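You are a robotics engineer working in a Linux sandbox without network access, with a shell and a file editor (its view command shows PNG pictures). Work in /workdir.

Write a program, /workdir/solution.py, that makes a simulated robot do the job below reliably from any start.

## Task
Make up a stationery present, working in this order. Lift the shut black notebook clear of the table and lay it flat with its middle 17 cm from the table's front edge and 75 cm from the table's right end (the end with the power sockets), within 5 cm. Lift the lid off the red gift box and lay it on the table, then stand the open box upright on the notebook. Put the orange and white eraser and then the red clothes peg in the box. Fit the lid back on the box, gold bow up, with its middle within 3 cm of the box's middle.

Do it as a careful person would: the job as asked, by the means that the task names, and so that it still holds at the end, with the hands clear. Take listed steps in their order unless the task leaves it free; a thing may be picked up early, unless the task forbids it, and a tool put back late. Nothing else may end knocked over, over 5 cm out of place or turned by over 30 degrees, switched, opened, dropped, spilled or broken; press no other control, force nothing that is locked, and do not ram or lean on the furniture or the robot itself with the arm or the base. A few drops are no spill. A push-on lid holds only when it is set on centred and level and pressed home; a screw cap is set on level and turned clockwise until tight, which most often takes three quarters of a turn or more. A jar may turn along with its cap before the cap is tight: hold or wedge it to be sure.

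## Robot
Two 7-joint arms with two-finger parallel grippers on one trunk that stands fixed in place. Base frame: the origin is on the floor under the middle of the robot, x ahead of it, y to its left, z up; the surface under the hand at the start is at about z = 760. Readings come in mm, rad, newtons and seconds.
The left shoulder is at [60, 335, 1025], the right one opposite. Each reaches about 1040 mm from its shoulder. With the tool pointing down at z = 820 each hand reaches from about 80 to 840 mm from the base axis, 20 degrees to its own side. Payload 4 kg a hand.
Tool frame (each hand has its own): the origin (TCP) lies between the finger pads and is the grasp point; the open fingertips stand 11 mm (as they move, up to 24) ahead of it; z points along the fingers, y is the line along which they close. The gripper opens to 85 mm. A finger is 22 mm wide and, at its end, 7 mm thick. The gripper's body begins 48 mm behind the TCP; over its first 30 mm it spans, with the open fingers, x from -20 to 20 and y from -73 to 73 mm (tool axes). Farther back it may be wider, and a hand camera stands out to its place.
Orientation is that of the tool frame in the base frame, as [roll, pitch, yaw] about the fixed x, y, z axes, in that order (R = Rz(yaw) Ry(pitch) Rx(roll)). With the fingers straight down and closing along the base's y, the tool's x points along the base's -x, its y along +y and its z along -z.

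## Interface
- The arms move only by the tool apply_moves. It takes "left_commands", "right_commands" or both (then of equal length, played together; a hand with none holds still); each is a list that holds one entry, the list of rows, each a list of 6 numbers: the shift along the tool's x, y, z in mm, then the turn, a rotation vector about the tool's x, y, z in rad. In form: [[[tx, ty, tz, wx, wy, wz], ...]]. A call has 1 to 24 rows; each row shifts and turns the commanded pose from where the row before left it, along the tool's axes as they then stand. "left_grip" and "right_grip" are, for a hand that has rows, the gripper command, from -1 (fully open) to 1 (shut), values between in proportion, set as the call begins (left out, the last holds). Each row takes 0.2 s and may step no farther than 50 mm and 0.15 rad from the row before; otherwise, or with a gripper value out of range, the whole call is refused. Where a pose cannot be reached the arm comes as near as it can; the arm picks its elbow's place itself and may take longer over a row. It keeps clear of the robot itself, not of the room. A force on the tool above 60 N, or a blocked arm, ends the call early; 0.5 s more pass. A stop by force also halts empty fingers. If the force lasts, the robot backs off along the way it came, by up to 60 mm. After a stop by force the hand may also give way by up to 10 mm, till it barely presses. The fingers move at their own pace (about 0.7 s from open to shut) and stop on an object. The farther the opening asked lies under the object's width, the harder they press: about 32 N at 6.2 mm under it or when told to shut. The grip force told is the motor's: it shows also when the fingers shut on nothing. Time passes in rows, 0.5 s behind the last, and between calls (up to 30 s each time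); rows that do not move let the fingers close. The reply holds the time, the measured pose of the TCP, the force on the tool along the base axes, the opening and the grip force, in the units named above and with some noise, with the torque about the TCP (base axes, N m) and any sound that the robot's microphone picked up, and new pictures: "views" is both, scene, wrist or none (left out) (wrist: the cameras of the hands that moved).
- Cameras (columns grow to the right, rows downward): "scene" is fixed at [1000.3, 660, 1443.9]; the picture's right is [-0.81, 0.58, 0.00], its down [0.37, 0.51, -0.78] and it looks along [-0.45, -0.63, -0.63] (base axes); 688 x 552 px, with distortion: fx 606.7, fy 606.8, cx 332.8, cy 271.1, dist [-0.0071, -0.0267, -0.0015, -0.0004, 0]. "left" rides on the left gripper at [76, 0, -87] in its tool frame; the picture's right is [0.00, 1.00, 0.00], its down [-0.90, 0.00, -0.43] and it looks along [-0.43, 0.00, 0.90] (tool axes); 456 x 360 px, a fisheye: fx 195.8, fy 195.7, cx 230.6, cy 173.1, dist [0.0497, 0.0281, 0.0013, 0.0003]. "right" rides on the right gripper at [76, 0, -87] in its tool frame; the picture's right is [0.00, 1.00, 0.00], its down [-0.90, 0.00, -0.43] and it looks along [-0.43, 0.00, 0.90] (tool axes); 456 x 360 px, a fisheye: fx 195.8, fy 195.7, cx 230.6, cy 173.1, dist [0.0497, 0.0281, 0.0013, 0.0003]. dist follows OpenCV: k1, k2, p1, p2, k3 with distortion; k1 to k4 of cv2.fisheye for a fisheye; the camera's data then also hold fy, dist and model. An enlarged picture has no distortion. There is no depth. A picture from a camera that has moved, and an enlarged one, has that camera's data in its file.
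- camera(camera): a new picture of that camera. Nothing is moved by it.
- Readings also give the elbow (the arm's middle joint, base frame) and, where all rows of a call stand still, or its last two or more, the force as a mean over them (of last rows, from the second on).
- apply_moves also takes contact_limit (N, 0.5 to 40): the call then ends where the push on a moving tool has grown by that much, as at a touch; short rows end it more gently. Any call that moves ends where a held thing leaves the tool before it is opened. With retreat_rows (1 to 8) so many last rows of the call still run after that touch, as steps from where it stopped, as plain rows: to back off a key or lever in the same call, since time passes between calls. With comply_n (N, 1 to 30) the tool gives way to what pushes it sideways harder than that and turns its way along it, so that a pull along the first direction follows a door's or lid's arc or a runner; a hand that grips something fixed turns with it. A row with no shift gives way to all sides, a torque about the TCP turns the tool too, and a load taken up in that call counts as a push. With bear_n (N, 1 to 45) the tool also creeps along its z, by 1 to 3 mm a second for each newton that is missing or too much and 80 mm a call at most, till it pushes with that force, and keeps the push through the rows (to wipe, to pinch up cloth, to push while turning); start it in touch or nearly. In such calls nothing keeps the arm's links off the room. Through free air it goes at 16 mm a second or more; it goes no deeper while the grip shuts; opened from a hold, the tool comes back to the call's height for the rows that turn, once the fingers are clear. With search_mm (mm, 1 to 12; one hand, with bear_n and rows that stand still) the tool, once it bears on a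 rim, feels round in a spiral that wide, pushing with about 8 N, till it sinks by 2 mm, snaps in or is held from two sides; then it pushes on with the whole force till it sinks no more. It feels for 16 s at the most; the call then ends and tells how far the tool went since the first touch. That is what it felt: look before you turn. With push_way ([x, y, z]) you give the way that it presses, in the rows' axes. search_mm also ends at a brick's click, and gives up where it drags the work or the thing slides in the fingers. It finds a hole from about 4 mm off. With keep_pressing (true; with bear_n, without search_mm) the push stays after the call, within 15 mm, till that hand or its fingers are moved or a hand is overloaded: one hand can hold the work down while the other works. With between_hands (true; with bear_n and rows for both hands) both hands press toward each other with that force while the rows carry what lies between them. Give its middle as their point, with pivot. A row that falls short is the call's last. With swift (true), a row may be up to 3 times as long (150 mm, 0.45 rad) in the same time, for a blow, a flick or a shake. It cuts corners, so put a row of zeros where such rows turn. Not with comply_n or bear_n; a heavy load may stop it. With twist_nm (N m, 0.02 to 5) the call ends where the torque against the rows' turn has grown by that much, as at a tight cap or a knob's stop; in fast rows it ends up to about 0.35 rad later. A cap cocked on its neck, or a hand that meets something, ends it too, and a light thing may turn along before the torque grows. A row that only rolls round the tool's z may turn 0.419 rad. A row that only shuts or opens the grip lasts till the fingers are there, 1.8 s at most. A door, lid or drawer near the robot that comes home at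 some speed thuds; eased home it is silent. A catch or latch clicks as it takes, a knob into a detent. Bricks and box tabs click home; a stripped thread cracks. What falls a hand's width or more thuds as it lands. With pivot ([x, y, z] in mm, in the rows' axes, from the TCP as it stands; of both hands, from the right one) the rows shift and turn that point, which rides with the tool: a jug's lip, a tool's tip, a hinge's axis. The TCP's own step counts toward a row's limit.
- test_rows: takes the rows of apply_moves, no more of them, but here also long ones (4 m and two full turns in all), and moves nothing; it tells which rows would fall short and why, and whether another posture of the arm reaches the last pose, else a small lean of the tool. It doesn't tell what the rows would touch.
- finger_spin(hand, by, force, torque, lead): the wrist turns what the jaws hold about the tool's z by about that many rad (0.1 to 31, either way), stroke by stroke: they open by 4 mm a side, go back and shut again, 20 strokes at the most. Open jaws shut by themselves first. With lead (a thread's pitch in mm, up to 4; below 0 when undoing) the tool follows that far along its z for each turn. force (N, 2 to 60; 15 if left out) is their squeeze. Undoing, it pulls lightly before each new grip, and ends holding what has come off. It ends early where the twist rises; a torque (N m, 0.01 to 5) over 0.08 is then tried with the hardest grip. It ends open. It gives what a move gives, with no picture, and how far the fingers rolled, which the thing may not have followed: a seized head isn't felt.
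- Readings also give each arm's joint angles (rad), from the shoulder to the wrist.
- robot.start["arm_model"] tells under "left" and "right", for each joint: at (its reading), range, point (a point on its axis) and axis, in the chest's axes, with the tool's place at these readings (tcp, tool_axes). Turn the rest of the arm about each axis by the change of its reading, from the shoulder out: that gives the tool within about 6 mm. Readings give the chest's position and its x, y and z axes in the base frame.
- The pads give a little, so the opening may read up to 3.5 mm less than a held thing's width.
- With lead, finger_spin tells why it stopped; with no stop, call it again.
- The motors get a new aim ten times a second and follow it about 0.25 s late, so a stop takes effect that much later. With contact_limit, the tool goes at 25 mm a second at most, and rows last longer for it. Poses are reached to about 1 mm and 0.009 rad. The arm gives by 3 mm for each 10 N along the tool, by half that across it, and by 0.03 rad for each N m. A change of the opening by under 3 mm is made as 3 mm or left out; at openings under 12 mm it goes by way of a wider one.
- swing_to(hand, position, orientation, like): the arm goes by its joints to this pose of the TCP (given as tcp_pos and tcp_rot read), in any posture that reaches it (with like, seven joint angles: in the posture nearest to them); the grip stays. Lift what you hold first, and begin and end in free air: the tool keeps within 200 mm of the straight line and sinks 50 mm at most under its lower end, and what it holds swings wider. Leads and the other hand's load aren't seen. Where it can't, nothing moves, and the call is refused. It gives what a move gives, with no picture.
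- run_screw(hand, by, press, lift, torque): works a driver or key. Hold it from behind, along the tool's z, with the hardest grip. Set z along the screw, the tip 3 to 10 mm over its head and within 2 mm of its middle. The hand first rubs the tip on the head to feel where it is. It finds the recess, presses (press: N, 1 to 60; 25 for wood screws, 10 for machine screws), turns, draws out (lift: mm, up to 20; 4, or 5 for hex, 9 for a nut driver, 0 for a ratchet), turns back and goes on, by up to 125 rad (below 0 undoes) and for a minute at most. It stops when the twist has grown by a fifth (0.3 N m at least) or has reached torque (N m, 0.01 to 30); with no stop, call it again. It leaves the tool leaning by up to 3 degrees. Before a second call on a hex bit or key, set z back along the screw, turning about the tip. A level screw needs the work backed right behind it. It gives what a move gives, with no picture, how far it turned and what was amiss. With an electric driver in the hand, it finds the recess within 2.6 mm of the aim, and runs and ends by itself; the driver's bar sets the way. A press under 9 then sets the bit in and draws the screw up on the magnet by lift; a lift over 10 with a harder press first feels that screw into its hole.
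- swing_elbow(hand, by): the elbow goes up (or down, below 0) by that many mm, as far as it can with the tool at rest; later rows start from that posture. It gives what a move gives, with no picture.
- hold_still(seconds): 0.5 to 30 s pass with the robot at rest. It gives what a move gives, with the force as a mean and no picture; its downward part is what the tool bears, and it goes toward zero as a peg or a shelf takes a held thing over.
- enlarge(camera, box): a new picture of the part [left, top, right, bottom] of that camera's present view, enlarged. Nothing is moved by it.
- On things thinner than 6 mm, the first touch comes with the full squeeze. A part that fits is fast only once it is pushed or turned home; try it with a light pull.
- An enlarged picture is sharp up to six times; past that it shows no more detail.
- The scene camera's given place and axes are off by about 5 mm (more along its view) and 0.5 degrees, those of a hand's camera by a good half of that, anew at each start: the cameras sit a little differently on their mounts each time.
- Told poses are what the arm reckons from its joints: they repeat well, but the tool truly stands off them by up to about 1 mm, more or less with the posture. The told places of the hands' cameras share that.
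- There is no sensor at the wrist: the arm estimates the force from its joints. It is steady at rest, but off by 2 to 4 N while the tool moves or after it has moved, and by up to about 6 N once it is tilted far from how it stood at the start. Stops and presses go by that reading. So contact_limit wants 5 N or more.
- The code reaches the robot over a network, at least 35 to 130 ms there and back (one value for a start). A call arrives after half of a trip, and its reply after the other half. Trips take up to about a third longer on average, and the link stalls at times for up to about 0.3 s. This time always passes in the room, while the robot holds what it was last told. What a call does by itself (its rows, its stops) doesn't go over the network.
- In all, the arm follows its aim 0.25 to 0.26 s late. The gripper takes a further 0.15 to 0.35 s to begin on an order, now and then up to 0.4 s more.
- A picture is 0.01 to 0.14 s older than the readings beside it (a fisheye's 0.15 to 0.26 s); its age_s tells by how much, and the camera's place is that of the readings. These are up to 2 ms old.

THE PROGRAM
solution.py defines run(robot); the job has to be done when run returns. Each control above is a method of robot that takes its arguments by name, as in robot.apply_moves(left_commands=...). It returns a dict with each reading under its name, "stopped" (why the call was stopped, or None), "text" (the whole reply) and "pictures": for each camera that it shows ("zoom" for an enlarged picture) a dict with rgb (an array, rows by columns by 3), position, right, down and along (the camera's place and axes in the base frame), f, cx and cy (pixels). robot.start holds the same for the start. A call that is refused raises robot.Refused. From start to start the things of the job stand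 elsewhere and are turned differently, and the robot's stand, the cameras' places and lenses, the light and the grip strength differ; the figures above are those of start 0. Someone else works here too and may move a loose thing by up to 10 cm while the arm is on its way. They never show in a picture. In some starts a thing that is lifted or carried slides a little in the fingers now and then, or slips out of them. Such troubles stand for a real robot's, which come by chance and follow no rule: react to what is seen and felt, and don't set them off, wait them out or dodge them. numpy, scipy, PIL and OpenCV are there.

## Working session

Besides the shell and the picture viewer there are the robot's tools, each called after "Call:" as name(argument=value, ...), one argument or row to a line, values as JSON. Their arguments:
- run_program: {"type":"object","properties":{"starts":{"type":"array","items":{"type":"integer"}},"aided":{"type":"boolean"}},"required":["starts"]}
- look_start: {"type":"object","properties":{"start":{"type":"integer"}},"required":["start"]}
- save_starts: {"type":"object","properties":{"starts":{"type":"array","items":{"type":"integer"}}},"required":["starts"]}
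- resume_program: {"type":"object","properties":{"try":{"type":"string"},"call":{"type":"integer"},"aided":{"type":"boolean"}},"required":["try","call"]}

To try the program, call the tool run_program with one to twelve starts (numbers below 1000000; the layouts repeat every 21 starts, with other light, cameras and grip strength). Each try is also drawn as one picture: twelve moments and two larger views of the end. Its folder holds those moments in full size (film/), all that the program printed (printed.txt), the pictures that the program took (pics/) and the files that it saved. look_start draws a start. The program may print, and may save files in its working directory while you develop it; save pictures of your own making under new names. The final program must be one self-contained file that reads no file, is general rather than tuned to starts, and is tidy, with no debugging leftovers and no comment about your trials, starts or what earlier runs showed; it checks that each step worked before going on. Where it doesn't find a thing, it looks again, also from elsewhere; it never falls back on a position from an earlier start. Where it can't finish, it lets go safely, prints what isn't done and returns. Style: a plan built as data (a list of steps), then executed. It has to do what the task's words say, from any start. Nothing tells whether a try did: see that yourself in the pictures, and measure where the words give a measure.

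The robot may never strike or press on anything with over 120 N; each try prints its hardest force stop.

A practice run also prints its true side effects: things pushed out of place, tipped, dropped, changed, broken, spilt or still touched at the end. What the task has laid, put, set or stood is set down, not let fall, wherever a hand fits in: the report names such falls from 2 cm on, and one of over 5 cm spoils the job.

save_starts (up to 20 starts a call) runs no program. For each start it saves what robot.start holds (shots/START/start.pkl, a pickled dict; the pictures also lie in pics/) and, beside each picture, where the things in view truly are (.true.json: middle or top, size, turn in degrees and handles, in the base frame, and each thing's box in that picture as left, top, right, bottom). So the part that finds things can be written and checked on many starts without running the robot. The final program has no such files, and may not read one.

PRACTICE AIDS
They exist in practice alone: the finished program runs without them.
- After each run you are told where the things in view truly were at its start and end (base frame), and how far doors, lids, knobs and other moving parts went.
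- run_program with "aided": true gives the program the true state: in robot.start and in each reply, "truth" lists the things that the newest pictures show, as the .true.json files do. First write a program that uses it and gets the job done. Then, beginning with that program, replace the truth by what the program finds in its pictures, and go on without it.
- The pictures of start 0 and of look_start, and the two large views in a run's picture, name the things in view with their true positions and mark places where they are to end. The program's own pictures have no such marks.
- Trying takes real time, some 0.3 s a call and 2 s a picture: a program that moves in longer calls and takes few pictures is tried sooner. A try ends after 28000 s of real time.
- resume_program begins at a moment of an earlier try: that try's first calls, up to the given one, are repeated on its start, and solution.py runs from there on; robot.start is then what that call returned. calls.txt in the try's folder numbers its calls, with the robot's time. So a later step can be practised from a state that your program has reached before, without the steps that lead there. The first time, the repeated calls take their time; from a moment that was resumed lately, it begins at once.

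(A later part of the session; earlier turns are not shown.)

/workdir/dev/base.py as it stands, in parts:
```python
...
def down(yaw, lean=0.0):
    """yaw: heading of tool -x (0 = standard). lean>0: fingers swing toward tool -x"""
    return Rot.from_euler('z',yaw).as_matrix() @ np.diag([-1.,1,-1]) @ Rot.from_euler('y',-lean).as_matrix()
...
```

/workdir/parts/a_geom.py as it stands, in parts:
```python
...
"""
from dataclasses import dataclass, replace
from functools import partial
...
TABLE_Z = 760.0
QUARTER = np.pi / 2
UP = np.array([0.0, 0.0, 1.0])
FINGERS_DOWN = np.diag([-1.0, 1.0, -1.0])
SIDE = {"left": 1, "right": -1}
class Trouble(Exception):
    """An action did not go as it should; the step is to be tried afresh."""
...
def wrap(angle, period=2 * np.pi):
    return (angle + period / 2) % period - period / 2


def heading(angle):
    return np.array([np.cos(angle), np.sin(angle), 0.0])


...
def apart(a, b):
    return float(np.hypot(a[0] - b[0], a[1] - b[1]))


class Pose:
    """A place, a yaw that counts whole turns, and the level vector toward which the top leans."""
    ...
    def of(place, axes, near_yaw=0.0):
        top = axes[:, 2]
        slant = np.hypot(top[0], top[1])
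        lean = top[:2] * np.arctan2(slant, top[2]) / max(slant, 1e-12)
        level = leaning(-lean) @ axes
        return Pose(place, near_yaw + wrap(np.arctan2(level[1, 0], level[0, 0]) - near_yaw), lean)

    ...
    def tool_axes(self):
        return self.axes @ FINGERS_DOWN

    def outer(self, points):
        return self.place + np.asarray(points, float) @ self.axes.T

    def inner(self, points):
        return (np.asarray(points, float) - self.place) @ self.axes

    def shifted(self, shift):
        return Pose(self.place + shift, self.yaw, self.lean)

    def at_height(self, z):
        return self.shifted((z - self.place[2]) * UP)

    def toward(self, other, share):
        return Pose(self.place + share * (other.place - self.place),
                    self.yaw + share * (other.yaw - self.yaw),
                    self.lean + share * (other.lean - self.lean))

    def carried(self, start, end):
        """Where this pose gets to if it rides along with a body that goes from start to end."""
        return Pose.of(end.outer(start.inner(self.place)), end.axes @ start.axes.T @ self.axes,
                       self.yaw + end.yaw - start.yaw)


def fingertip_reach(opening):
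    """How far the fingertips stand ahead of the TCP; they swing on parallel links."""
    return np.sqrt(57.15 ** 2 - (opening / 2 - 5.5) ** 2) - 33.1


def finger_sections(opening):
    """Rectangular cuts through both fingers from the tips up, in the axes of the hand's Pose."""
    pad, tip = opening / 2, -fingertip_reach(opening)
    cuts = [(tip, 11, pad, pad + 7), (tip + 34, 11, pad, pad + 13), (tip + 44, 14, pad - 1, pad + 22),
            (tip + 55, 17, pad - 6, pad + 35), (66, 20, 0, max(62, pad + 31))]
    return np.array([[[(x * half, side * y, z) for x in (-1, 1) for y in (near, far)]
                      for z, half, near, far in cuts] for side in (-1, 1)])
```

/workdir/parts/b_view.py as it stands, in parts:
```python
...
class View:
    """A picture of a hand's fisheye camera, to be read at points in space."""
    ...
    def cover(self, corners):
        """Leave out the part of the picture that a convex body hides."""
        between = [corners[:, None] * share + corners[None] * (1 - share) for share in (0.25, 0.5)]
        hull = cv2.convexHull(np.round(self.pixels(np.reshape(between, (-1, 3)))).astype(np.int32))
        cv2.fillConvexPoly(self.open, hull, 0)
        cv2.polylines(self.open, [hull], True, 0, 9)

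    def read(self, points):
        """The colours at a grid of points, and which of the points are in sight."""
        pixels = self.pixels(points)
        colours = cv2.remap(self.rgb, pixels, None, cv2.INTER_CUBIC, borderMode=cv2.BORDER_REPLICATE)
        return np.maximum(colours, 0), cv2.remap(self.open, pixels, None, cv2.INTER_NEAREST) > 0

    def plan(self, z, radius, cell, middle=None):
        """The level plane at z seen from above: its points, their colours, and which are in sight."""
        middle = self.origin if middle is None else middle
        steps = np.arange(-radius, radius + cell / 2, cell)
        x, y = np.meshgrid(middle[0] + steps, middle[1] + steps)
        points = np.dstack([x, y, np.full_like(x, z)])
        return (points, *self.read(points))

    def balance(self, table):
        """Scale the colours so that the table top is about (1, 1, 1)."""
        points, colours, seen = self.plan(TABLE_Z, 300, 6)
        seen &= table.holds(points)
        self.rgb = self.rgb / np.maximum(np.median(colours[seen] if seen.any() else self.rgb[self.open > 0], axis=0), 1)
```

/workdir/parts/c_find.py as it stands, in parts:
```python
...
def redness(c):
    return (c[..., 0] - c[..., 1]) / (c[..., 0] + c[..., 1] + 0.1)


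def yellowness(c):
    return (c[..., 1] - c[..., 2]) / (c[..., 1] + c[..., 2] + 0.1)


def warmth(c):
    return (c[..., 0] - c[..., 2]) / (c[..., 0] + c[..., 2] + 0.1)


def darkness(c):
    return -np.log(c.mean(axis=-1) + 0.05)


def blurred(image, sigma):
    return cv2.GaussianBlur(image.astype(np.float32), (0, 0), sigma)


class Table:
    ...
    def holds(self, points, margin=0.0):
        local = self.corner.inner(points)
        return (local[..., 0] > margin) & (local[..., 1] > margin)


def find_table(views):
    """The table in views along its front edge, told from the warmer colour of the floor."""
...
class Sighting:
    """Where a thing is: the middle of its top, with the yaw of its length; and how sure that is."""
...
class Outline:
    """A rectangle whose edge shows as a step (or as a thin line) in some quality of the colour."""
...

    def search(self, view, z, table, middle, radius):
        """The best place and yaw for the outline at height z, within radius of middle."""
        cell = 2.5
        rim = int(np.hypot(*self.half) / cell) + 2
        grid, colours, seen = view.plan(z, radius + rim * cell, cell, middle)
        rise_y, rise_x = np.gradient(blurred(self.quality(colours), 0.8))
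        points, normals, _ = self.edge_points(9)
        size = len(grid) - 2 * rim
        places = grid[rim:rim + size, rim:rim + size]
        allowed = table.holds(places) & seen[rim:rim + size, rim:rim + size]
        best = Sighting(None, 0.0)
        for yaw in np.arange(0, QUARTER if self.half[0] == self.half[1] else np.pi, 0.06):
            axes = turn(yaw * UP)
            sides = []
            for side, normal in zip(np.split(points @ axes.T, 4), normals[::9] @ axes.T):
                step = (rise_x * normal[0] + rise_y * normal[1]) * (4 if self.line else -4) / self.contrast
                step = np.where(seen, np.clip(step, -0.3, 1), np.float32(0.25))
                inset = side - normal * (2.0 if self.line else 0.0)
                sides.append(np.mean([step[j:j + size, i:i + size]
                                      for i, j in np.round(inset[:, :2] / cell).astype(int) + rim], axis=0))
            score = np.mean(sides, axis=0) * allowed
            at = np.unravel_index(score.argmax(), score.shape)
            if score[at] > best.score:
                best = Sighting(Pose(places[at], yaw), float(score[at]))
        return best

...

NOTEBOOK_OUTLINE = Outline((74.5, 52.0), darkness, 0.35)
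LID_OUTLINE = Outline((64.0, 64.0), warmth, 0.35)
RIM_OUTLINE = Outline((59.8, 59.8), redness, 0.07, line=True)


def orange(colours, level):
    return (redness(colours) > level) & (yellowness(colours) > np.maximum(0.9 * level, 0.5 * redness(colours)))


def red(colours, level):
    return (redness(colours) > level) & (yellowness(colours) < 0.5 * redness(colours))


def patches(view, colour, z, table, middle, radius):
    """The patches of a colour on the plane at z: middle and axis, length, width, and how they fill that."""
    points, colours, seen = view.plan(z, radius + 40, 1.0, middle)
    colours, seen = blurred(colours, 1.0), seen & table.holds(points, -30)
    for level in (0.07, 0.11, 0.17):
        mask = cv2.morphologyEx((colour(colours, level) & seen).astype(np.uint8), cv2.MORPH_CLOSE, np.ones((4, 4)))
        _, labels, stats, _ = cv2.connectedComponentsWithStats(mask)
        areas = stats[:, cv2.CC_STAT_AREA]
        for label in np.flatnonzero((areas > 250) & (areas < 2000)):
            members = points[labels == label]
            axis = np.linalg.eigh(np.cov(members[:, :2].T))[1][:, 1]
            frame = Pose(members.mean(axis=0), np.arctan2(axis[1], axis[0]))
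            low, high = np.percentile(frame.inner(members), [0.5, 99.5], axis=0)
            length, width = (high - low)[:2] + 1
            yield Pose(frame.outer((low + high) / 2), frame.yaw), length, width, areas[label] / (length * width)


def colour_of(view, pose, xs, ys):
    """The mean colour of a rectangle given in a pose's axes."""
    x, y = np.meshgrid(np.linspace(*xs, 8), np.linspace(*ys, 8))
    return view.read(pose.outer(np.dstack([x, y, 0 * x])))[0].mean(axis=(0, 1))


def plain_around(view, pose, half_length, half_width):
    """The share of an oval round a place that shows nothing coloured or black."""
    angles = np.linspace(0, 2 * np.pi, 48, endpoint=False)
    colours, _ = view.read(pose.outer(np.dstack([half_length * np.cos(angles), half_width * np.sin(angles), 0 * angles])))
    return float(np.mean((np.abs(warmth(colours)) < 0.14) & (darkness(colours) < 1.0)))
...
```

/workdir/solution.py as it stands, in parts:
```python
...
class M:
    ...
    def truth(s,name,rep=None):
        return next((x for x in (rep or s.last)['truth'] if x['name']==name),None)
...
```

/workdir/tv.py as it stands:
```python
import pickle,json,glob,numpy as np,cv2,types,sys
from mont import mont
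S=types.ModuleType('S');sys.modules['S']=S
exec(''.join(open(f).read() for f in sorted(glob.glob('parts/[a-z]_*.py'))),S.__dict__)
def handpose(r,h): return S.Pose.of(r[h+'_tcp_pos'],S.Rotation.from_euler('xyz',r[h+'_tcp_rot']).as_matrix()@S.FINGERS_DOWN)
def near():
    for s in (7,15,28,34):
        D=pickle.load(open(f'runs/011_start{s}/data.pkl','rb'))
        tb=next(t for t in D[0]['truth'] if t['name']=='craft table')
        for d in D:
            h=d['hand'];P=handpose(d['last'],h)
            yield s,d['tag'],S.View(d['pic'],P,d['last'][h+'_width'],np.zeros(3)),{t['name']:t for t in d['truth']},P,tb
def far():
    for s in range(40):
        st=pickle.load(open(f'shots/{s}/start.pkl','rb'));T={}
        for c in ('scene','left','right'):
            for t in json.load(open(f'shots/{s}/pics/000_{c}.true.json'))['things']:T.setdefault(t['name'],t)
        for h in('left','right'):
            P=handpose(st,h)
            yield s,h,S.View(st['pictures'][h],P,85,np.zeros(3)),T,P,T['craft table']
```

```bash
cd /workdir && python3 - <<'E'
s=open('parts/c_find.py').read()
s=s.replace('''def blurred(''','''def plain(c):
    """Whether a colour is grey like the table or the inside of the box."""
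    return (np.abs(redness(c)) < 0.06) & (np.abs(yellowness(c)) < 0.1) & (darkness(c) < 1.0)


def orange(c, level):
    return (redness(c) > level) & (yellowness(c) > np.maximum(0.9 * level, 0.5 * redness(c)))


def red(c, level):
    return (redness(c) > level) & (yellowness(c) < 0.5 * redness(c))


def likeness(value, low, high, slack):
    """1 between low and high, and less the farther outside."""
    return float(np.exp(-0.5 * (max(low - value, value - high, 0) / slack) ** 2))


def blurred(''')
a=s.index('NOTEBOOK_OUTLINE =')
s=s[:a]+'''NOTEBOOK_OUTLINE = Outline((74.5, 52.0), darkness, 0.35)
LID_OUTLINE = Outline((64.0, 64.0), warmth, 0.35)
RIM_OUTLINE = Outline((59.8, 59.8), redness, 0.07, line=True)


def find_notebooks(view, z, table, middle, radius):
    """Dark rectangles of the notebook's size."""
    for book in NOTEBOOK_OUTLINE.find(view, z, table, middle, radius):
        dark = np.median(darkness(view.patch(book.pose, (-60, 60), (-40, 40))))
        yield Sighting(book.pose, book.score * likeness(dark, 0.3, np.inf, 0.15))


def find_lids(view, z, table, middle, radius):
    """Red squares with a gold bow; the yaw runs along the bow, across the flat ribbon."""
    for lid in LID_OUTLINE.find(view, z, table, middle, radius):
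        ways = [lid.pose.turned(angle) for angle in (0, QUARTER)]
        pose = max(ways, key=lambda way: sum(yellowness(view.patch(way, (-7, 7), ys)).mean()
                                             for ys in ((-62, -57), (57, 62))))
        warm = np.median(warmth(view.patch(pose, (-45, 45), (-45, 45))))
        yield Sighting(pose, lid.score * likeness(warm, 0.35, 1, 0.1))


def find_open_boxes(view, z, table, middle, radius):
    """Thin red rims round a pale inside."""
    for rim in RIM_OUTLINE.find(view, z, table, middle, radius):
        pale = np.median(redness(view.patch(rim.pose, (-50, 50), (-50, 50))))
        yield Sighting(rim.pose, rim.score * likeness(pale, -1, 0.08, 0.05))


def blobs(view, colour, z, table, middle, radius):
    """The blobs of a colour on the plane at z: middle and axis, length, width, and how they fill that."""
    points, colours, seen = view.plan(z, radius + 40, 1.0, middle)
    colours, seen = blurred(colours, 1.0), seen & table.holds(points, -30)
    for level in (0.07, 0.11, 0.17):
        mask = cv2.morphologyEx((colour(colours, level) & seen).astype(np.uint8), cv2.MORPH_CLOSE, np.ones((4, 4)))
        _, labels, stats, _ = cv2.connectedComponentsWithStats(mask)
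        areas = stats[:, cv2.CC_STAT_AREA]
        for label in np.flatnonzero((areas > 250) & (areas < 2000)):
            members = points[labels == label]
            axis = np.linalg.eigh(np.cov(members[:, :2].T))[1][:, 1]
            frame = Pose(members.mean(axis=0), np.arctan2(axis[1], axis[0]))
            low, high = np.percentile(frame.inner(members), [0.5, 99.5], axis=0)
            length, width = (high - low)[:2] + 1
            pose = Pose(frame.outer((low + high) / 2), frame.yaw)
            if table.holds(pose.place):
                yield pose, length, width, areas[label] / (length * width)


def plain_around(view, pose, half_length, half_width):
    """The share of an oval round a place that shows nothing coloured or black."""
    angles = np.linspace(0, 2 * np.pi, 48, endpoint=False)
    oval = np.dstack([half_length * np.cos(angles), half_width * np.sin(angles), 0 * angles])
    return float(plain(view.read(pose.outer(oval))[0]).mean())


def find_erasers(view, z, table, middle, radius):
    """Evenly orange sleeves with a white end; the yaw points to that end."""
    for sleeve, length, width, fill in blobs(view, orange, z, table, middle, radius):
        ends = [(end, view.patch(end, (25, 37), (-6, 6)).mean(axis=(0, 1))) for end in (sleeve, sleeve.turned(np.pi))]
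        (_, table_colour), (end, white) = sorted(ends, key=lambda pair: pair[1][2])
        eraser = Pose(end.outer([11, 0, 0]), end.yaw)
        hue = redness(view.patch(sleeve, (-15, 15), (-width / 4, width / 4)))
        yield Sighting(eraser, np.prod([
            likeness(length, 38, 47, 5), likeness(width, 13, 30, 4), likeness(fill, 0.8, 2, 0.12),
            likeness(hue.mean(), 0.12, 1, 0.025), likeness(hue.std() / hue.mean(), 0, 0.28, 0.1),
            likeness(white[2] / (table_colour[2] + 0.01), 1.1, np.inf, 0.2), likeness(warmth(white), -0.15, 0.1, 0.08),
            likeness(plain_around(view, eraser, 46, 26), 0.7, 1, 0.14)]))


def find_pegs(view, z, table, middle, radius):
    """Slim red things of a peg's length; the yaw points to the jaws, away from the forked tail."""
    for body, length, width, _ in blobs(view, red, z, table, middle, radius):
        peg = max(body, body.turned(np.pi), key=lambda end: redness(view.patch(end, (20, 32), (-1.5, 1.5))).mean())
        hue = redness(view.patch(peg, (5, 28), (-2.5, 2.5)))
        yield Sighting(peg, np.prod([
            likeness(length, 66, 79, 7), likeness(width, 8, 20, 3), likeness(hue.std() / hue.mean(), 0, 0.35, 0.12),
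            likeness(plain_around(view, peg, 48, 20), 0.7, 1, 0.14)]))


@dataclass(frozen=True)
class Thing:
    name: str
    find: callable
    hand: str                  # takes it, unless it lies far over on the other side
    height: float              # from its foot to the top that is looked for
    blocks: tuple              # the room it takes: half length, half width and rise above that top
    footings: tuple = (0.0,)   # how high above the table its foot may rest
    colour: callable = None

    def sightings(self, view, table, middle, radius):
        found = [sighting for footing in self.footings
                 for sighting in self.find(view, TABLE_Z + footing + self.height, table, middle, radius)]
        return sorted(found, key=lambda sighting: -sighting.score)

    def footing(self, pose):
        return pose.place[2] - self.height - TABLE_Z


NOTEBOOK = Thing("notebook", find_notebooks, "right", 13.0, ((75, 58, 0),))
BOX = Thing("gift box", find_open_boxes, "left", 62.0, ((61, 61, 0),), (0.0, 13.0))
LID = Thing("lid", find_lids, "left", 28.0, ((65, 65, 0), (55, 16, 24)), (0.0, 36.0, 49.0))
ERASER = Thing("eraser", find_erasers, "right", 11.0, ((31, 11, 1),), colour=orange)
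PEG = Thing("clothes peg", find_pegs, "left", 7.0, ((36, 7, 2),), colour=red)
'''
s=s.replace('''    def search(self, view''','''    def find(self, view, z, table, middle, radius):
        rough = self.search(view, z, table, middle, radius)
        if rough.score > 0.3:
            yield self.fit(view, rough.pose)

    def search(self, view''')
open('parts/c_find.py','w').write(s)
s=open('parts/b_view.py').read()
s=s.replace('''    def plan(self''','''    def patch(self, pose, xs, ys):
        """The colours over a rectangle given in a pose's axes."""
        x, y = np.meshgrid(np.linspace(*xs, 12), np.linspace(*ys, 12))
        return self.read(pose.outer(np.dstack([x, y, 0 * x])))[0]

    def plan(self''')
open('parts/b_view.py','w').write(s)
s=open('parts/a_geom.py').read()
s=s.replace('''    def at_height(''','''    def turned(self, angle):
        return Pose(self.place, self.yaw + angle, self.lean)

    def at_height(''')
s=s.replace("from dataclasses import dataclass, replace","from dataclasses import dataclass")
open('parts/a_geom.py','w').write(s)
E
cat > parts/d_arms.py <<'E'


# ---------------------------------------------------------------- the arms

UPPER_ARM, FOREARM, WRIST_TO_TCP = 421.0, 314.4, 309.5
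CAMERA_PLACE = np.array([-76.0, 0.0, 87.0])  # in the axes of the hand's Pose
TRAVEL_Z = 890.0                             # empty fingers clear all things of the job at this height


def shoulder(hand):
    return np.array([60.0, 335.0 * SIDE[hand], 1025.0])


def plain_posture(hand, pose):
    """The joint angles with the elbow up and no twist in the arm, for a hand that points about down."""
    wrist = pose.outer(WRIST_TO_TCP * UP) - shoulder(hand)
    bearing = np.arctan2(wrist[1], wrist[0])
    span = np.clip(np.linalg.norm(wrist), 200, UPPER_ARM + FOREARM - 1)
    elbow = np.pi - np.arccos((UPPER_ARM ** 2 + FOREARM ** 2 - span ** 2) / (2 * UPPER_ARM * FOREARM))
    lift = (np.arctan2(np.hypot(wrist[0], wrist[1]), wrist[2])
            - np.arccos((UPPER_ARM ** 2 + span ** 2 - FOREARM ** 2) / (2 * UPPER_ARM * span)))
    side = SIDE[hand]
    return [-side * bearing, lift, 0.0, elbow, 0.0, np.pi - lift - elbow, np.pi - side * (pose.yaw - bearing)]


def reachable(hand, *poses):
    """Whether the elbow stays a little bent and the wrist within its turn at all these poses."""
    postures = [plain_posture(hand, pose) for pose in poses]
    return all(0.47 < joints[3] < 2.42 and abs(joints[6]) < 2.8 for joints in postures)


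def windings(hand, yaw, period):
    """The yaws, whole periods away from this one, that the hand's wrist may be able to take."""
    first = (SIDE[hand] * yaw + 0.8) % period - 0.8
    return SIDE[hand] * np.arange(first, 2 * np.pi + 0.4, period)


def hand_points(pose, opening):
    """Points all over the fingers, the gripper's body and its camera."""
    cuts = finger_sections(opening).reshape(2, -1, 2, 2, 3)
    for axis, count in ((1, 6), (2, 4), (3, 4)):
        last = cuts.shape[axis] - 1
        at = np.linspace(0, last, last * count + 1)
        cuts = np.moveaxis(np.tensordot(np.maximum(1 - np.abs(at[:, None] - np.arange(last + 1)), 0), cuts, (1, axis)), 0, axis)
    body = product(np.linspace(-38, 38, 5), np.linspace(-45, 45, 5), (78, 110))
    camera = product(np.linspace(-98, -40, 5), np.linspace(-20, 20, 3), (76, 110))
    return pose.outer(np.vstack([cuts.reshape(-1, 3), list(body), list(camera)]))


def viewpoint(hand, target, yaw, distance):
    """The hand's pose that has a place in the clear part of its picture, leaning as far as reach demands."""
    home = (shoulder(hand) - target)[:2] / apart(shoulder(hand), target)
    for lean in np.arange(0, 0.75, 0.05):
        frame = Pose(target, yaw, lean * home)
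        pose = Pose(frame.outer(distance * np.array([-0.08, 0, 1]) - CAMERA_PLACE), yaw, frame.lean)
        pose = pose.at_height(max(pose.place[2], TRAVEL_Z))
        if reachable(hand, pose):
            return pose
    return None


def row_count(start, end, step):
    angle = abs(end.yaw - start.yaw) + np.linalg.norm(end.lean - start.lean)
    return max(1, int(np.ceil(max(np.linalg.norm(end.place - start.place) / step, angle / min(0.14, 0.012 * step)))))


def line(start, end, count):
    return [start.toward(end, (i + 1) / count) for i in range(count)]


class Arms:
    """Moves the hands to poses in the base frame, keeping track of the pose each was last told."""

    def __init__(self, robot):
        self.robot = robot
        self.reading = robot.start
        self.aim = {hand: Pose([0, 0, 0], side * np.pi) for hand, side in SIDE.items()}
        self.aim = {hand: self.pose(hand) for hand in SIDE}
        self.mount_error = {hand: np.zeros(3) for hand in SIDE}

    def pose(self, hand):
        axes = Rotation.from_euler("xyz", self.reading[f"{hand}_tcp_rot"]).as_matrix() @ FINGERS_DOWN
        return Pose.of(self.reading[f"{hand}_tcp_pos"], axes, self.aim[hand].yaw)

    def opening(self, hand):
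        return self.reading[f"{hand}_width"]

    def force(self, hand):
        return np.array(self.reading.get(f"{hand}_mean force", self.reading[f"{hand}_ft_force"]))

    def view(self, hand):
        picture = self.robot.camera(camera=hand)["pictures"][hand]
        return View(picture, self.pose(hand), np.clip(self.opening(hand), 0, 85), self.mount_error[hand])

    def follow(self, paths, opening=None, **options):
        """Play one pose a row for each hand. Returns why the robot stopped early, if it did."""
        if opening is not None:
            options.update({f"{hand}_grip": float(np.clip(1 - 2 * opening / 85, -1, 1)) for hand in paths})
        for first in range(0, len(next(iter(paths.values()))), 24):
            parts = {hand: [self.aim[hand], *path[first:first + 24]] for hand, path in paths.items()}
            rows = {f"{hand}_commands": [[[*((b.place - a.place) @ a.tool_axes).tolist(),
                                           *Rotation.from_matrix(a.tool_axes.T @ b.tool_axes).as_rotvec().tolist()]
                                          for a, b in zip(part, part[1:])]] for hand, part in parts.items()}
            self.reading = self.robot.apply_moves(**rows, **options)
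            for hand, part in parts.items():
                self.aim[hand] = min(reversed(part), key=lambda pose: round(np.linalg.norm(pose.axes - self.pose(hand).axes), 1))
            astray = any(np.linalg.norm(self.pose(hand).place - part[-1].place) > 15 for hand, part in parts.items())
            if self.reading["stopped"] or astray:
                self.aim.update({hand: self.pose(hand) for hand in paths})
                return self.reading["stopped"] or "the arm fell short"
            self.aim.update({hand: part[-1] for hand, part in parts.items()})
        return None

    def move(self, targets, step, rest=0, **options):
        count = max(row_count(self.aim[hand], target, step) for hand, target in targets.items())
        return self.follow({hand: line(self.aim[hand], target, count) + [target] * rest
                            for hand, target in targets.items()}, **options)

    def go(self, targets, step=40.0, opening=None):
        """Go straight to these poses through free air, and make sure of being there."""
        for tolerance in (1.5, 1.5, 4.0):
            stopped = self.move(targets, step, rest=2, opening=opening)
            if self.reading["stopped"]:
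                raise Trouble(stopped)
            misses = [max(np.linalg.norm(self.pose(hand).place - target.place),
                          60 * np.linalg.norm(self.pose(hand).axes - target.axes)) for hand, target in targets.items()]
            if max(misses) < tolerance:
                return
            self.aim.update({hand: self.pose(hand) for hand in targets})
        raise Trouble("the arm cannot get there")

    def rise(self, *hands, z=TRAVEL_Z):
        low = {hand: self.aim[hand].at_height(z) for hand in hands if self.aim[hand].place[2] < z - 3}
        if low:
            self.go(low, step=20)

    def travel(self, hand, target, opening=None, step=40.0):
        """Up, across and, if the target is lower, not yet down."""
        self.rise(hand)
        self.go({hand: target.at_height(max(target.place[2], TRAVEL_Z))}, step, opening)

    def lower(self, hand, z, limit=6.0):
        """Go down to z or to a touch. Returns how far above z the hand stopped."""
        self.move({hand: self.aim[hand].at_height(z)}, 6.0, rest=1, contact_limit=limit)
        return self.pose(hand).place[2] - z

    def grip(self, hand, opening):
        self.follow({hand: [self.aim[hand]] * 5}, opening)
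        return self.opening(hand)

    def park(self, hand):
        """Take the hand out of the way, and its arm to the plain posture."""
        spot = Pose([340.0, 480.0 * SIDE[hand], 950.0], SIDE[hand] * QUARTER)
        if np.linalg.norm(self.aim[hand].place - spot.place) < 5:
            return
        self.rise(hand)
        self.move({hand: spot}, 45.0, opening=60)
        self.swing(hand, spot)

    def swing(self, hand, pose):
        self.reading = self.robot.swing_to(
            hand=hand, position=pose.place.tolist(), like=[float(angle) for angle in plain_posture(hand, pose)],
            orientation=Rotation.from_matrix(pose.tool_axes).as_euler("xyz").tolist())
        self.aim[hand] = pose
        if self.reading["stopped"]:
            self.aim[hand] = self.pose(hand)
E
cat > parts/e_job.py <<'E'


# ---------------------------------------------------------------- the job

GOAL = np.array([170.0, 750.0, 0.0])   # the notebook's middle, from the front edge and the right end
SURE, HINT = 0.6, 0.25                 # scores of a sighting to act on, and of one worth a closer look
KNOT = np.array([0.0, 0.0, 14.5])      # the middle of the bow above the lid's top
BOW_TWIST = 0.1                        # the bow stands a little askew on the lid
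BOX_INSIDE, BOX_FLOOR = 58.0, 4.0
LID_INSIDE = 62.3
SQUEEZE_SPAN, FREE_SPAN = 84.5, 101.0  # of each TCP from the notebook's middle, holding it and not

# Poses of a hand, as x, y and its yaw toward its own side, from which the table is looked over.
LOOKOUTS = [("right", 420, -650, np.pi), ("right", 500, -500, QUARTER), ("right", 500, -240, QUARTER),
            ("left", 500, 130, QUARTER), ("left", 500, 400, QUARTER)]
MORE_LOOKOUTS = [("right", 520, -80, QUARTER), ("left", 520, 260, QUARTER), ("right", 520, -370, QUARTER),
                 ("left", 520, 560, QUARTER), ("right", 480, -760, QUARTER), ("right", 520, -200, np.pi),
                 ("left", 520, 200, np.pi), ("right", 380, -200, np.pi), ("left", 380, 200, np.pi)]

# Fitting the lid: how far the inside of its low corner stands outside the box's corner (both ways) and
# above the rim, its slope, and the length of a row. The corner is hooked over and then levelled.
HOOK_START = (5.0, 5.0, 12.0, 0.125)
HOOK_PATH = [((5.0, 5.0, -11.0, 0.125), 4.0), ((-2.0, 5.0, -11.0, 0.125), 2.0), ((-2.0, -2.0, -11.0, 0.125), 2.0),
             ((-3.0, -3.0, -11.0, 0.125), 1.0), ((-4.5, -4.5, -11.0, 0.0), 1.5), ((-3.5, -3.5, -30.0, 0.0), 4.0)]


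def require(condition, complaint):
    if not condition:
        raise Trouble(complaint)


def cheapest(choices, complaint):
    """The item of the lowest cost among (cost, item) pairs."""
    choices = list(choices)
    require(choices, complaint)
    return min(choices, key=lambda choice: choice[0])[1]


class Job:
    """What is known of the table and the things on it, and the skills that the plan calls on."""

    def __init__(self, robot):
        self.arms = Arms(robot)
        self.table = None
        self.known = {}   # thing: its pose when last seen
        self.taken = {}   # hand: its pose when it took what it now holds
        self.packed = {}  # thing in the box: its place in the box's axes

    # ------------------------------------------------------------ looking

    def make_way_for(self, hand):
        self.arms.park(next(other for other in SIDE if other != hand))

    def hand_for(self, thing, place):
        if SIDE[thing.hand] * place[1] > -230:
            return thing.hand
        return next(other for other in SIDE if other != thing.hand)

    def look(self, hand):
        view = self.arms.view(hand)
        if self.table:
            view.balance(self.table)
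        return view

    def look_out(self, hand, x, y, yaw):
        self.make_way_for(hand)
        self.arms.travel(hand, Pose([x, y, 1030], SIDE[hand] * yaw), opening=85)
        return self.look(hand)

    def look_at(self, hand, place, yaw=QUARTER, distance=190.0):
        pose = viewpoint(hand, place, SIDE[hand] * yaw, distance)
        require(pose, "that place is out of reach")
        self.make_way_for(hand)
        self.arms.travel(hand, pose, opening=None if hand in self.taken else 60)
        return self.look(hand)

    def best(self, thing, view, middle, radius):
        return next(iter(thing.sightings(view, self.table, middle, radius)), Sighting(None, 0.0))

    def leads(self, thing):
        """Places worth a close look: where the thing was, then what shows from one lookout after another."""
        last = self.known.pop(thing, None)
        if last:
            yield last.place
        near = last.place if last else shoulder(thing.hand)
        for lookouts in (LOOKOUTS, MORE_LOOKOUTS):
            for lookout in sorted(lookouts, key=lambda spot: apart(spot[1:3], near)):
                view = self.look_out(*lookout)
                sighting = self.best(thing, view, view.origin, 350)
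                if sighting.score > HINT:
                    yield sighting.pose.place

    def locate(self, thing):
        """The thing's pose, as seen just now from close above."""
        for place in self.leads(thing):
            for _ in range(3):
                hand = self.hand_for(thing, place)
                if not viewpoint(hand, place, SIDE[hand] * QUARTER, 190.0):
                    break
                sighting = self.best(thing, self.look_at(hand, place), place, 120)
                if sighting.score < HINT:
                    break
                centred = apart(sighting.pose.place, place) < 20
                if centred and sighting.score > SURE:
                    self.known[thing] = sighting.pose
                    return sighting.pose
                if centred:
                    break
                place = sighting.pose.place
        raise Trouble(f"the {thing.name} is nowhere to be seen")

    def confirm(self, thing, hand, pose):
        """Look from where the hand stands whether the thing still lies as it did."""
        sighting = self.best(thing, self.look(hand), pose.place, 40)
        require(sighting.score > HINT, f"the {thing.name} is no longer there")
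        self.known[thing] = sighting.pose
        require(apart(sighting.pose.place, pose.place) < 7, f"the {thing.name} has moved")

    def clearance(self, pose, opening, but):
        """The least gap between a hand at this pose and the known things, but for some."""
        points, gaps = hand_points(pose, opening), [50.0]
        for thing, top in self.known.items():
            if thing not in but:
                local = top.inner(points)
                for length, width, rise in thing.blocks:
                    beyond = np.column_stack([np.abs(local[:, :2]) - (length, width), local[:, 2] - rise])
                    gaps.append((np.linalg.norm(np.maximum(beyond, 0), axis=1) + np.minimum(beyond.max(axis=1), 0)).min())
        return min(gaps)

    def free_spot(self, hand, wish, half):
        """The place nearest to a wished one with bare table all round it."""
        view = self.look_at(hand, np.array([*wish[:2], TABLE_Z]), distance=330.0)
        points, colours, seen = view.plan(TABLE_Z, 330, 3.0, wish)
        taken = np.where(seen, ~plain(blurred(colours, 0.7)), 0.05).astype(np.float32)
        crowding = sum(weight * cv2.blur(taken, (int(2 * reach / 3),) * 2, borderType=cv2.BORDER_REPLICATE)
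                       for reach, weight in ((half + 12, 10.0), (half + 45, 1.0)))
        cost = crowding + np.linalg.norm(points[..., :2] - wish[:2], axis=2) / 8000
        cost[~self.table.holds(points, half + 20) | (np.linalg.norm(points - shoulder(hand), axis=2) > 700)] = np.inf
        return points[np.unravel_index(cost.argmin(), cost.shape)]

    def survey(self):
        """Find the table's edges, and roughly where the things are."""
        for hand, side in SIDE.items():
            self.arms.swing(hand, Pose([400, 330 * side, 1050], side * QUARTER))
        views = [self.look_out(*lookout) for lookout in LOOKOUTS]
        self.table = find_table(views)
        for lookout in MORE_LOOKOUTS:
            if not self.table:
                views.append(self.look_out(*lookout))
                self.table = find_table(views)
        require(self.table, "the table's edges are not to be seen")
        for view in views:
            view.balance(self.table)
        for thing in (NOTEBOOK, LID, ERASER, PEG):
            sighting = max((self.best(thing, view, view.origin, 330) for view in views), key=lambda s: s.score)
            if sighting.score > HINT:
                self.known[thing] = sighting.pose

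    def calibrate(self, thing):
        """Work out how the camera sits on its hand, from looks at one thing with the hand turned three ways."""
        place = self.locate(thing).place
        hand = self.hand_for(thing, place)
        level = TABLE_Z + thing.height + min(thing.footings, key=lambda f: abs(f - thing.footing(self.known[thing])))
        rows, sides = [], []
        for yaw in (QUARTER, np.pi, 3 * QUARTER):
            sighting = self.best(thing, self.look_at(hand, place, yaw), place, 20)
            require(sighting.score > SURE, f"the {thing.name} has moved")
            rows.append(np.hstack([self.arms.pose(hand).axes, -np.eye(3)[:, :2]]))
            sides.append(level * UP - sighting.pose.place)
        rows, sides = np.vstack(rows), np.concatenate(sides)
        solution = np.linalg.lstsq(rows, sides, rcond=None)[0]
        require(np.abs(rows @ solution - sides).max() < 4 and np.abs(solution[:3]).max() < 14, f"the {thing.name} has moved")
        self.arms.mount_error[hand] += solution[:3]
        self.known[thing] = Pose([*solution[3:], level], sighting.pose.yaw)

    # ------------------------------------------------------------ taking and setting down

    def take(self, hand, thing, pose, grasp, opening, widths):
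        """Come down on a thing from above, with a last look on the way, and grip it."""
        self.make_way_for(hand)
        self.arms.travel(hand, grasp.at_height(max(TRAVEL_Z, grasp.place[2] + 55)), opening)
        self.confirm(thing, hand, pose)
        short = self.arms.lower(hand, grasp.place[2])
        require(short < 6, f"the fingers met something on their way to the {thing.name}")
        width = self.arms.grip(hand, 0)
        require(widths[0] < width < widths[1], f"the fingers did not close on the {thing.name}")
        self.taken[hand] = self.arms.aim[hand]

    def carry(self, hand, target, step=25.0):
        width = self.arms.opening(hand)
        self.arms.go({hand: target}, step)
        require(self.arms.opening(hand) > 0.5 * width, "what was held has slipped out")

    def set_down(self, hand, z, spread, leeway=12.0):
        """Lower what is held until it rests, expected at hand height z, and let go."""
        short = self.arms.lower(hand, z - 6) - 6
        require(short < leeway, "something is in the way of setting it down")
        self.let_go(hand, spread)

    def let_go(self, hand, spread):
        self.arms.grip(hand, self.arms.opening(hand) + spread)
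        self.taken.pop(hand, None)
        self.arms.rise(hand, z=max(TRAVEL_Z, self.arms.aim[hand].place[2] + 45))

    def recover(self):
        """Put back whatever is still held, and raise the hands."""
        arms = self.arms
        for hand, origin in list(self.taken.items()):
            if arms.opening(hand) > 1:
                height = max(TRAVEL_Z + 15, arms.aim[hand].place[2])
                arms.move({hand: arms.aim[hand].at_height(height)}, 10.0)
                arms.move({hand: origin.at_height(height)}, 25.0)
                arms.lower(hand, origin.place[2] - 3)
            self.let_go(hand, 14)
        for hand in SIDE:
            if arms.aim[hand].place[2] < TRAVEL_Z - 3:
                if arms.opening(hand) < 30:
                    arms.grip(hand, arms.opening(hand) + 8)
                arms.move({hand: arms.aim[hand].at_height(TRAVEL_Z)}, 15.0)

    # ------------------------------------------------------------ the notebook

    @staticmethod
    def side_grips(book, span):
        """Both hands with their fingertips at the notebook's short edges, leaning outward, cameras outside."""
        along = heading(book.yaw)
        height = book.place[2] - NOTEBOOK.height + 1.5 + fingertip_reach(60) * np.cos(0.2) + 11 * np.sin(0.2)
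        return {hand: Pose([*(book.place + side * span * along)[:2], height], book.yaw - QUARTER + 3 * side * QUARTER,
                           0.2 * side * along) for hand, side in SIDE.items()}

    def fits_between_hands(self, book):
        return all(reachable(hand, pose, pose.at_height(TRAVEL_Z)) and self.clearance(pose, 60, [NOTEBOOK]) > 6
                   for span in (SQUEEZE_SPAN, FREE_SPAN) for hand, pose in self.side_grips(book, span).items())

    def slide_notebook(self, book):
        """Draw the notebook under two fingertips to where both hands can get at its short edges."""
        arms, corner = self.arms, self.table.corner
        hand = self.hand_for(NOTEBOOK, book.place)
        start = corner.inner(book.place)
        end = corner.outer([125, np.clip(start[1], -270 - corner.place[1], GOAL[1] - 50), 0])
        twist = corner.yaw + QUARTER - book.yaw
        yaw = min(windings(hand, book.yaw + QUARTER, np.pi), key=lambda y: abs(y + twist / 2 - SIDE[hand] * np.pi))
        touch = Pose([*book.place[:2], TABLE_Z + NOTEBOOK.height + fingertip_reach(70)], yaw)
        self.make_way_for(hand)
        arms.travel(hand, touch, opening=70)
        short = arms.lower(hand, touch.place[2] - 8)
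        require(3 < short < 13, "the fingertips did not come down on the notebook")
        first = arms.aim[hand]
        second = Pose(corner.outer([125, start[1], 0]), first.yaw).at_height(first.place[2])
        third = Pose(end, first.yaw + twist).at_height(first.place[2])
        path = [first] * 5 + line(first, second, row_count(first, second, 12)) + line(second, third, row_count(second, third, 10))
        arms.follow({hand: path}, bear_n=14, keep_pressing=True)
        self.known[NOTEBOOK] = book.carried(first, arms.pose(hand).at_height(first.place[2]))
        arms.rise(hand)

    def lay_notebook(self):
        """Lift the notebook between the fingertips of both hands and lay it at its place."""
        arms, corner = self.arms, self.table.corner
        for _ in range(4):
            seen = self.locate(NOTEBOOK)
            book = Pose(seen.place, QUARTER + wrap(seen.yaw - QUARTER, np.pi)).at_height(TABLE_Z + NOTEBOOK.height)
            if abs(book.yaw - QUARTER) < 0.5 and self.fits_between_hands(book):
                break
            self.slide_notebook(book)
        else:
            raise Trouble("the notebook will not slide to where both hands reach it")
        goals = [(np.hypot(x, y), Pose(corner.outer(GOAL + (x, y, NOTEBOOK.height)), corner.yaw + QUARTER))
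                 for x, y in product((0, -12, 12, -24, 24), repeat=2)]
        goal = cheapest(((cost, pose) for cost, pose in goals if self.fits_between_hands(pose)), "the notebook's place is not free")

        arms.rise(*SIDE)
        arms.go({hand: pose.at_height(TRAVEL_Z) for hand, pose in self.side_grips(book, FREE_SPAN).items()}, opening=60)
        stopped = arms.move(self.side_grips(book, FREE_SPAN), 8.0, rest=3, contact_limit=7)
        require(not stopped, "the fingers met something beside the notebook")
        along = heading(book.yaw)
        slack = (arms.force("left") - arms.force("right")) @ along / 2
        try:
            arms.move(self.side_grips(book, SQUEEZE_SPAN), 2.0, rest=3)
            route = [book, book.shifted(55 * UP), goal.shifted(55 * UP), goal]
            for start, end, step in zip(route, route[1:], (8.0, 12.0, 6.0)):
                squeeze = (arms.force("left") - arms.force("right")) @ heading(start.yaw) / 2 - slack
                require(squeeze > 5, "the notebook is not between the hands")
                grips = [self.side_grips(pose, SQUEEZE_SPAN) for pose in line(start, end, row_count(start, end, step)) + [end] * 3]
                book = end
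                stopped = arms.follow({hand: [grip[hand] for grip in grips] for hand in SIDE})
                require(not stopped, stopped)
        finally:
            self.known[NOTEBOOK] = book = book.at_height(TABLE_Z + NOTEBOOK.height)
            if arms.aim["left"].place[2] > TABLE_Z + 30:
                arms.move({hand: arms.aim[hand].at_height(pose.place[2]) for hand, pose in self.side_grips(book, 0).items()},
                          6.0, contact_limit=10)
            arms.move({hand: arms.aim[hand].shifted(side * (FREE_SPAN - SQUEEZE_SPAN - 3) * heading(book.yaw))
                       for hand, side in SIDE.items()}, 3.0)
        arms.rise(*SIDE)

    def notebook_is_laid(self):
        book = self.locate(NOTEBOOK)
        return apart(self.table.corner.inner(book.place), GOAL) < 38 and abs(NOTEBOOK.footing(book)) < 6

    # ------------------------------------------------------------ the lid and the box

    def take_lid(self, lid):
        """Grip the bow, with the hand leaning along it so that the arm reaches farther across the table."""
        hand = self.hand_for(LID, lid.place)
        choices = []
        for yaw, lean in product(windings(hand, lid.yaw + BOW_TWIST, np.pi), (0.22, 0.1, 0.0, -0.15)):
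            frame = Pose(lid.outer(KNOT), yaw, lid.lean + lean * heading(yaw)[:2])
            grasp = Pose(frame.outer(14 * UP), yaw, frame.lean)
            if reachable(hand, grasp, grasp.shifted(60 * UP)) and self.clearance(grasp, 45, [LID]) > 3:
                choices.append((abs(yaw - SIDE[hand] * QUARTER) - 20 * lean, grasp))
        grasp = cheapest(choices, "the lid's bow cannot be reached")
        self.take(hand, LID, lid, grasp, 45, (12, 26))
        return hand, grasp, lid.turned(grasp.yaw - lid.yaw - wrap(grasp.yaw - lid.yaw, np.pi))

    def lay_lid_aside(self):
        lid = self.settled(LID)
        hand = self.hand_for(LID, lid.place)
        spot = self.free_spot(hand, lid.place + (-40, 200 * SIDE[hand], 0), 65)
        hand, grasp, lid = self.take_lid(lid)
        if LID.footing(lid) > 20:
            self.known[BOX] = Pose(lid.place - 2 * UP, lid.yaw)
        laid = Pose(spot + LID.height * UP, SIDE[hand] * QUARTER)
        target = grasp.carried(lid, laid)
        self.carry(hand, grasp.shifted(45 * UP), 8.0)
        self.known[LID] = laid
        self.carry(hand, target.at_height(grasp.place[2] + 45))
        self.set_down(hand, target.place[2], 22)

    def settled(self, thing):
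        """The thing's pose, taken as level on the nearest footing if it is close to that."""
        pose = self.locate(thing)
        footing = min(thing.footings, key=lambda f: abs(f - thing.footing(pose)))
        if abs(footing - thing.footing(pose)) < 4 and np.linalg.norm(pose.lean) < 0.05:
            self.known[thing] = Pose([*pose.place[:2], TABLE_Z + footing + thing.height], pose.yaw)
        return self.known[thing]

    def rests(self, thing, footing):
        return abs(thing.footing(self.settled(thing)) - footing) < 0.1 and not self.known[thing].lean.any()

    def lid_is_aside(self):
        return self.rests(LID, 0.0)

    def stand_box(self):
        """Pinch a wall of the open box and stand the box on the notebook."""
        box = self.settled(BOX)
        book = self.known[NOTEBOOK]
        hand = self.hand_for(BOX, box.place)
        stood = Pose([*book.place[:2], TABLE_Z + NOTEBOOK.height + BOX.height], box.yaw + wrap(book.yaw - box.yaw, QUARTER))
        choices = []
        for yaw, wall, lean in product(windings(hand, box.yaw, QUARTER), (-1, 1), (0.0, 0.15, -0.15)):
            frame = Pose(box.place, yaw, box.lean)
            grasp = Pose(frame.outer([0, wall * (BOX_INSIDE + 1.3), -3]), yaw, box.lean + lean * heading(yaw)[:2])
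            target = grasp.carried(box, stood)
            if (reachable(hand, grasp, grasp.at_height(TRAVEL_Z), target, target.at_height(TRAVEL_Z))
                    and self.clearance(grasp, 30, [BOX, NOTEBOOK]) > 5):
                choices.append((abs(yaw - SIDE[hand] * QUARTER) + 2 * abs(lean) + apart(target.place, shoulder(hand)) / 500,
                                (grasp, target)))
        grasp, target = cheapest(choices, "no wall of the box can be reached")
        self.take(hand, BOX, box, grasp, 30, (0.7, 7))
        height = target.place[2] + 22
        self.carry(hand, grasp.at_height(height), 8.0)
        self.known[BOX] = stood
        self.carry(hand, target.at_height(height), 20.0)
        self.set_down(hand, target.place[2], 24)

    def box_is_stood(self):
        return self.rests(BOX, NOTEBOOK.height) and apart(self.known[BOX].place, self.known[NOTEBOOK].place) < 18

    # ------------------------------------------------------------ the small things

    def plan_grasp(self, hand, thing, pose):
        """The grip across a small thing that is in reach, clear of the others and leans the least."""
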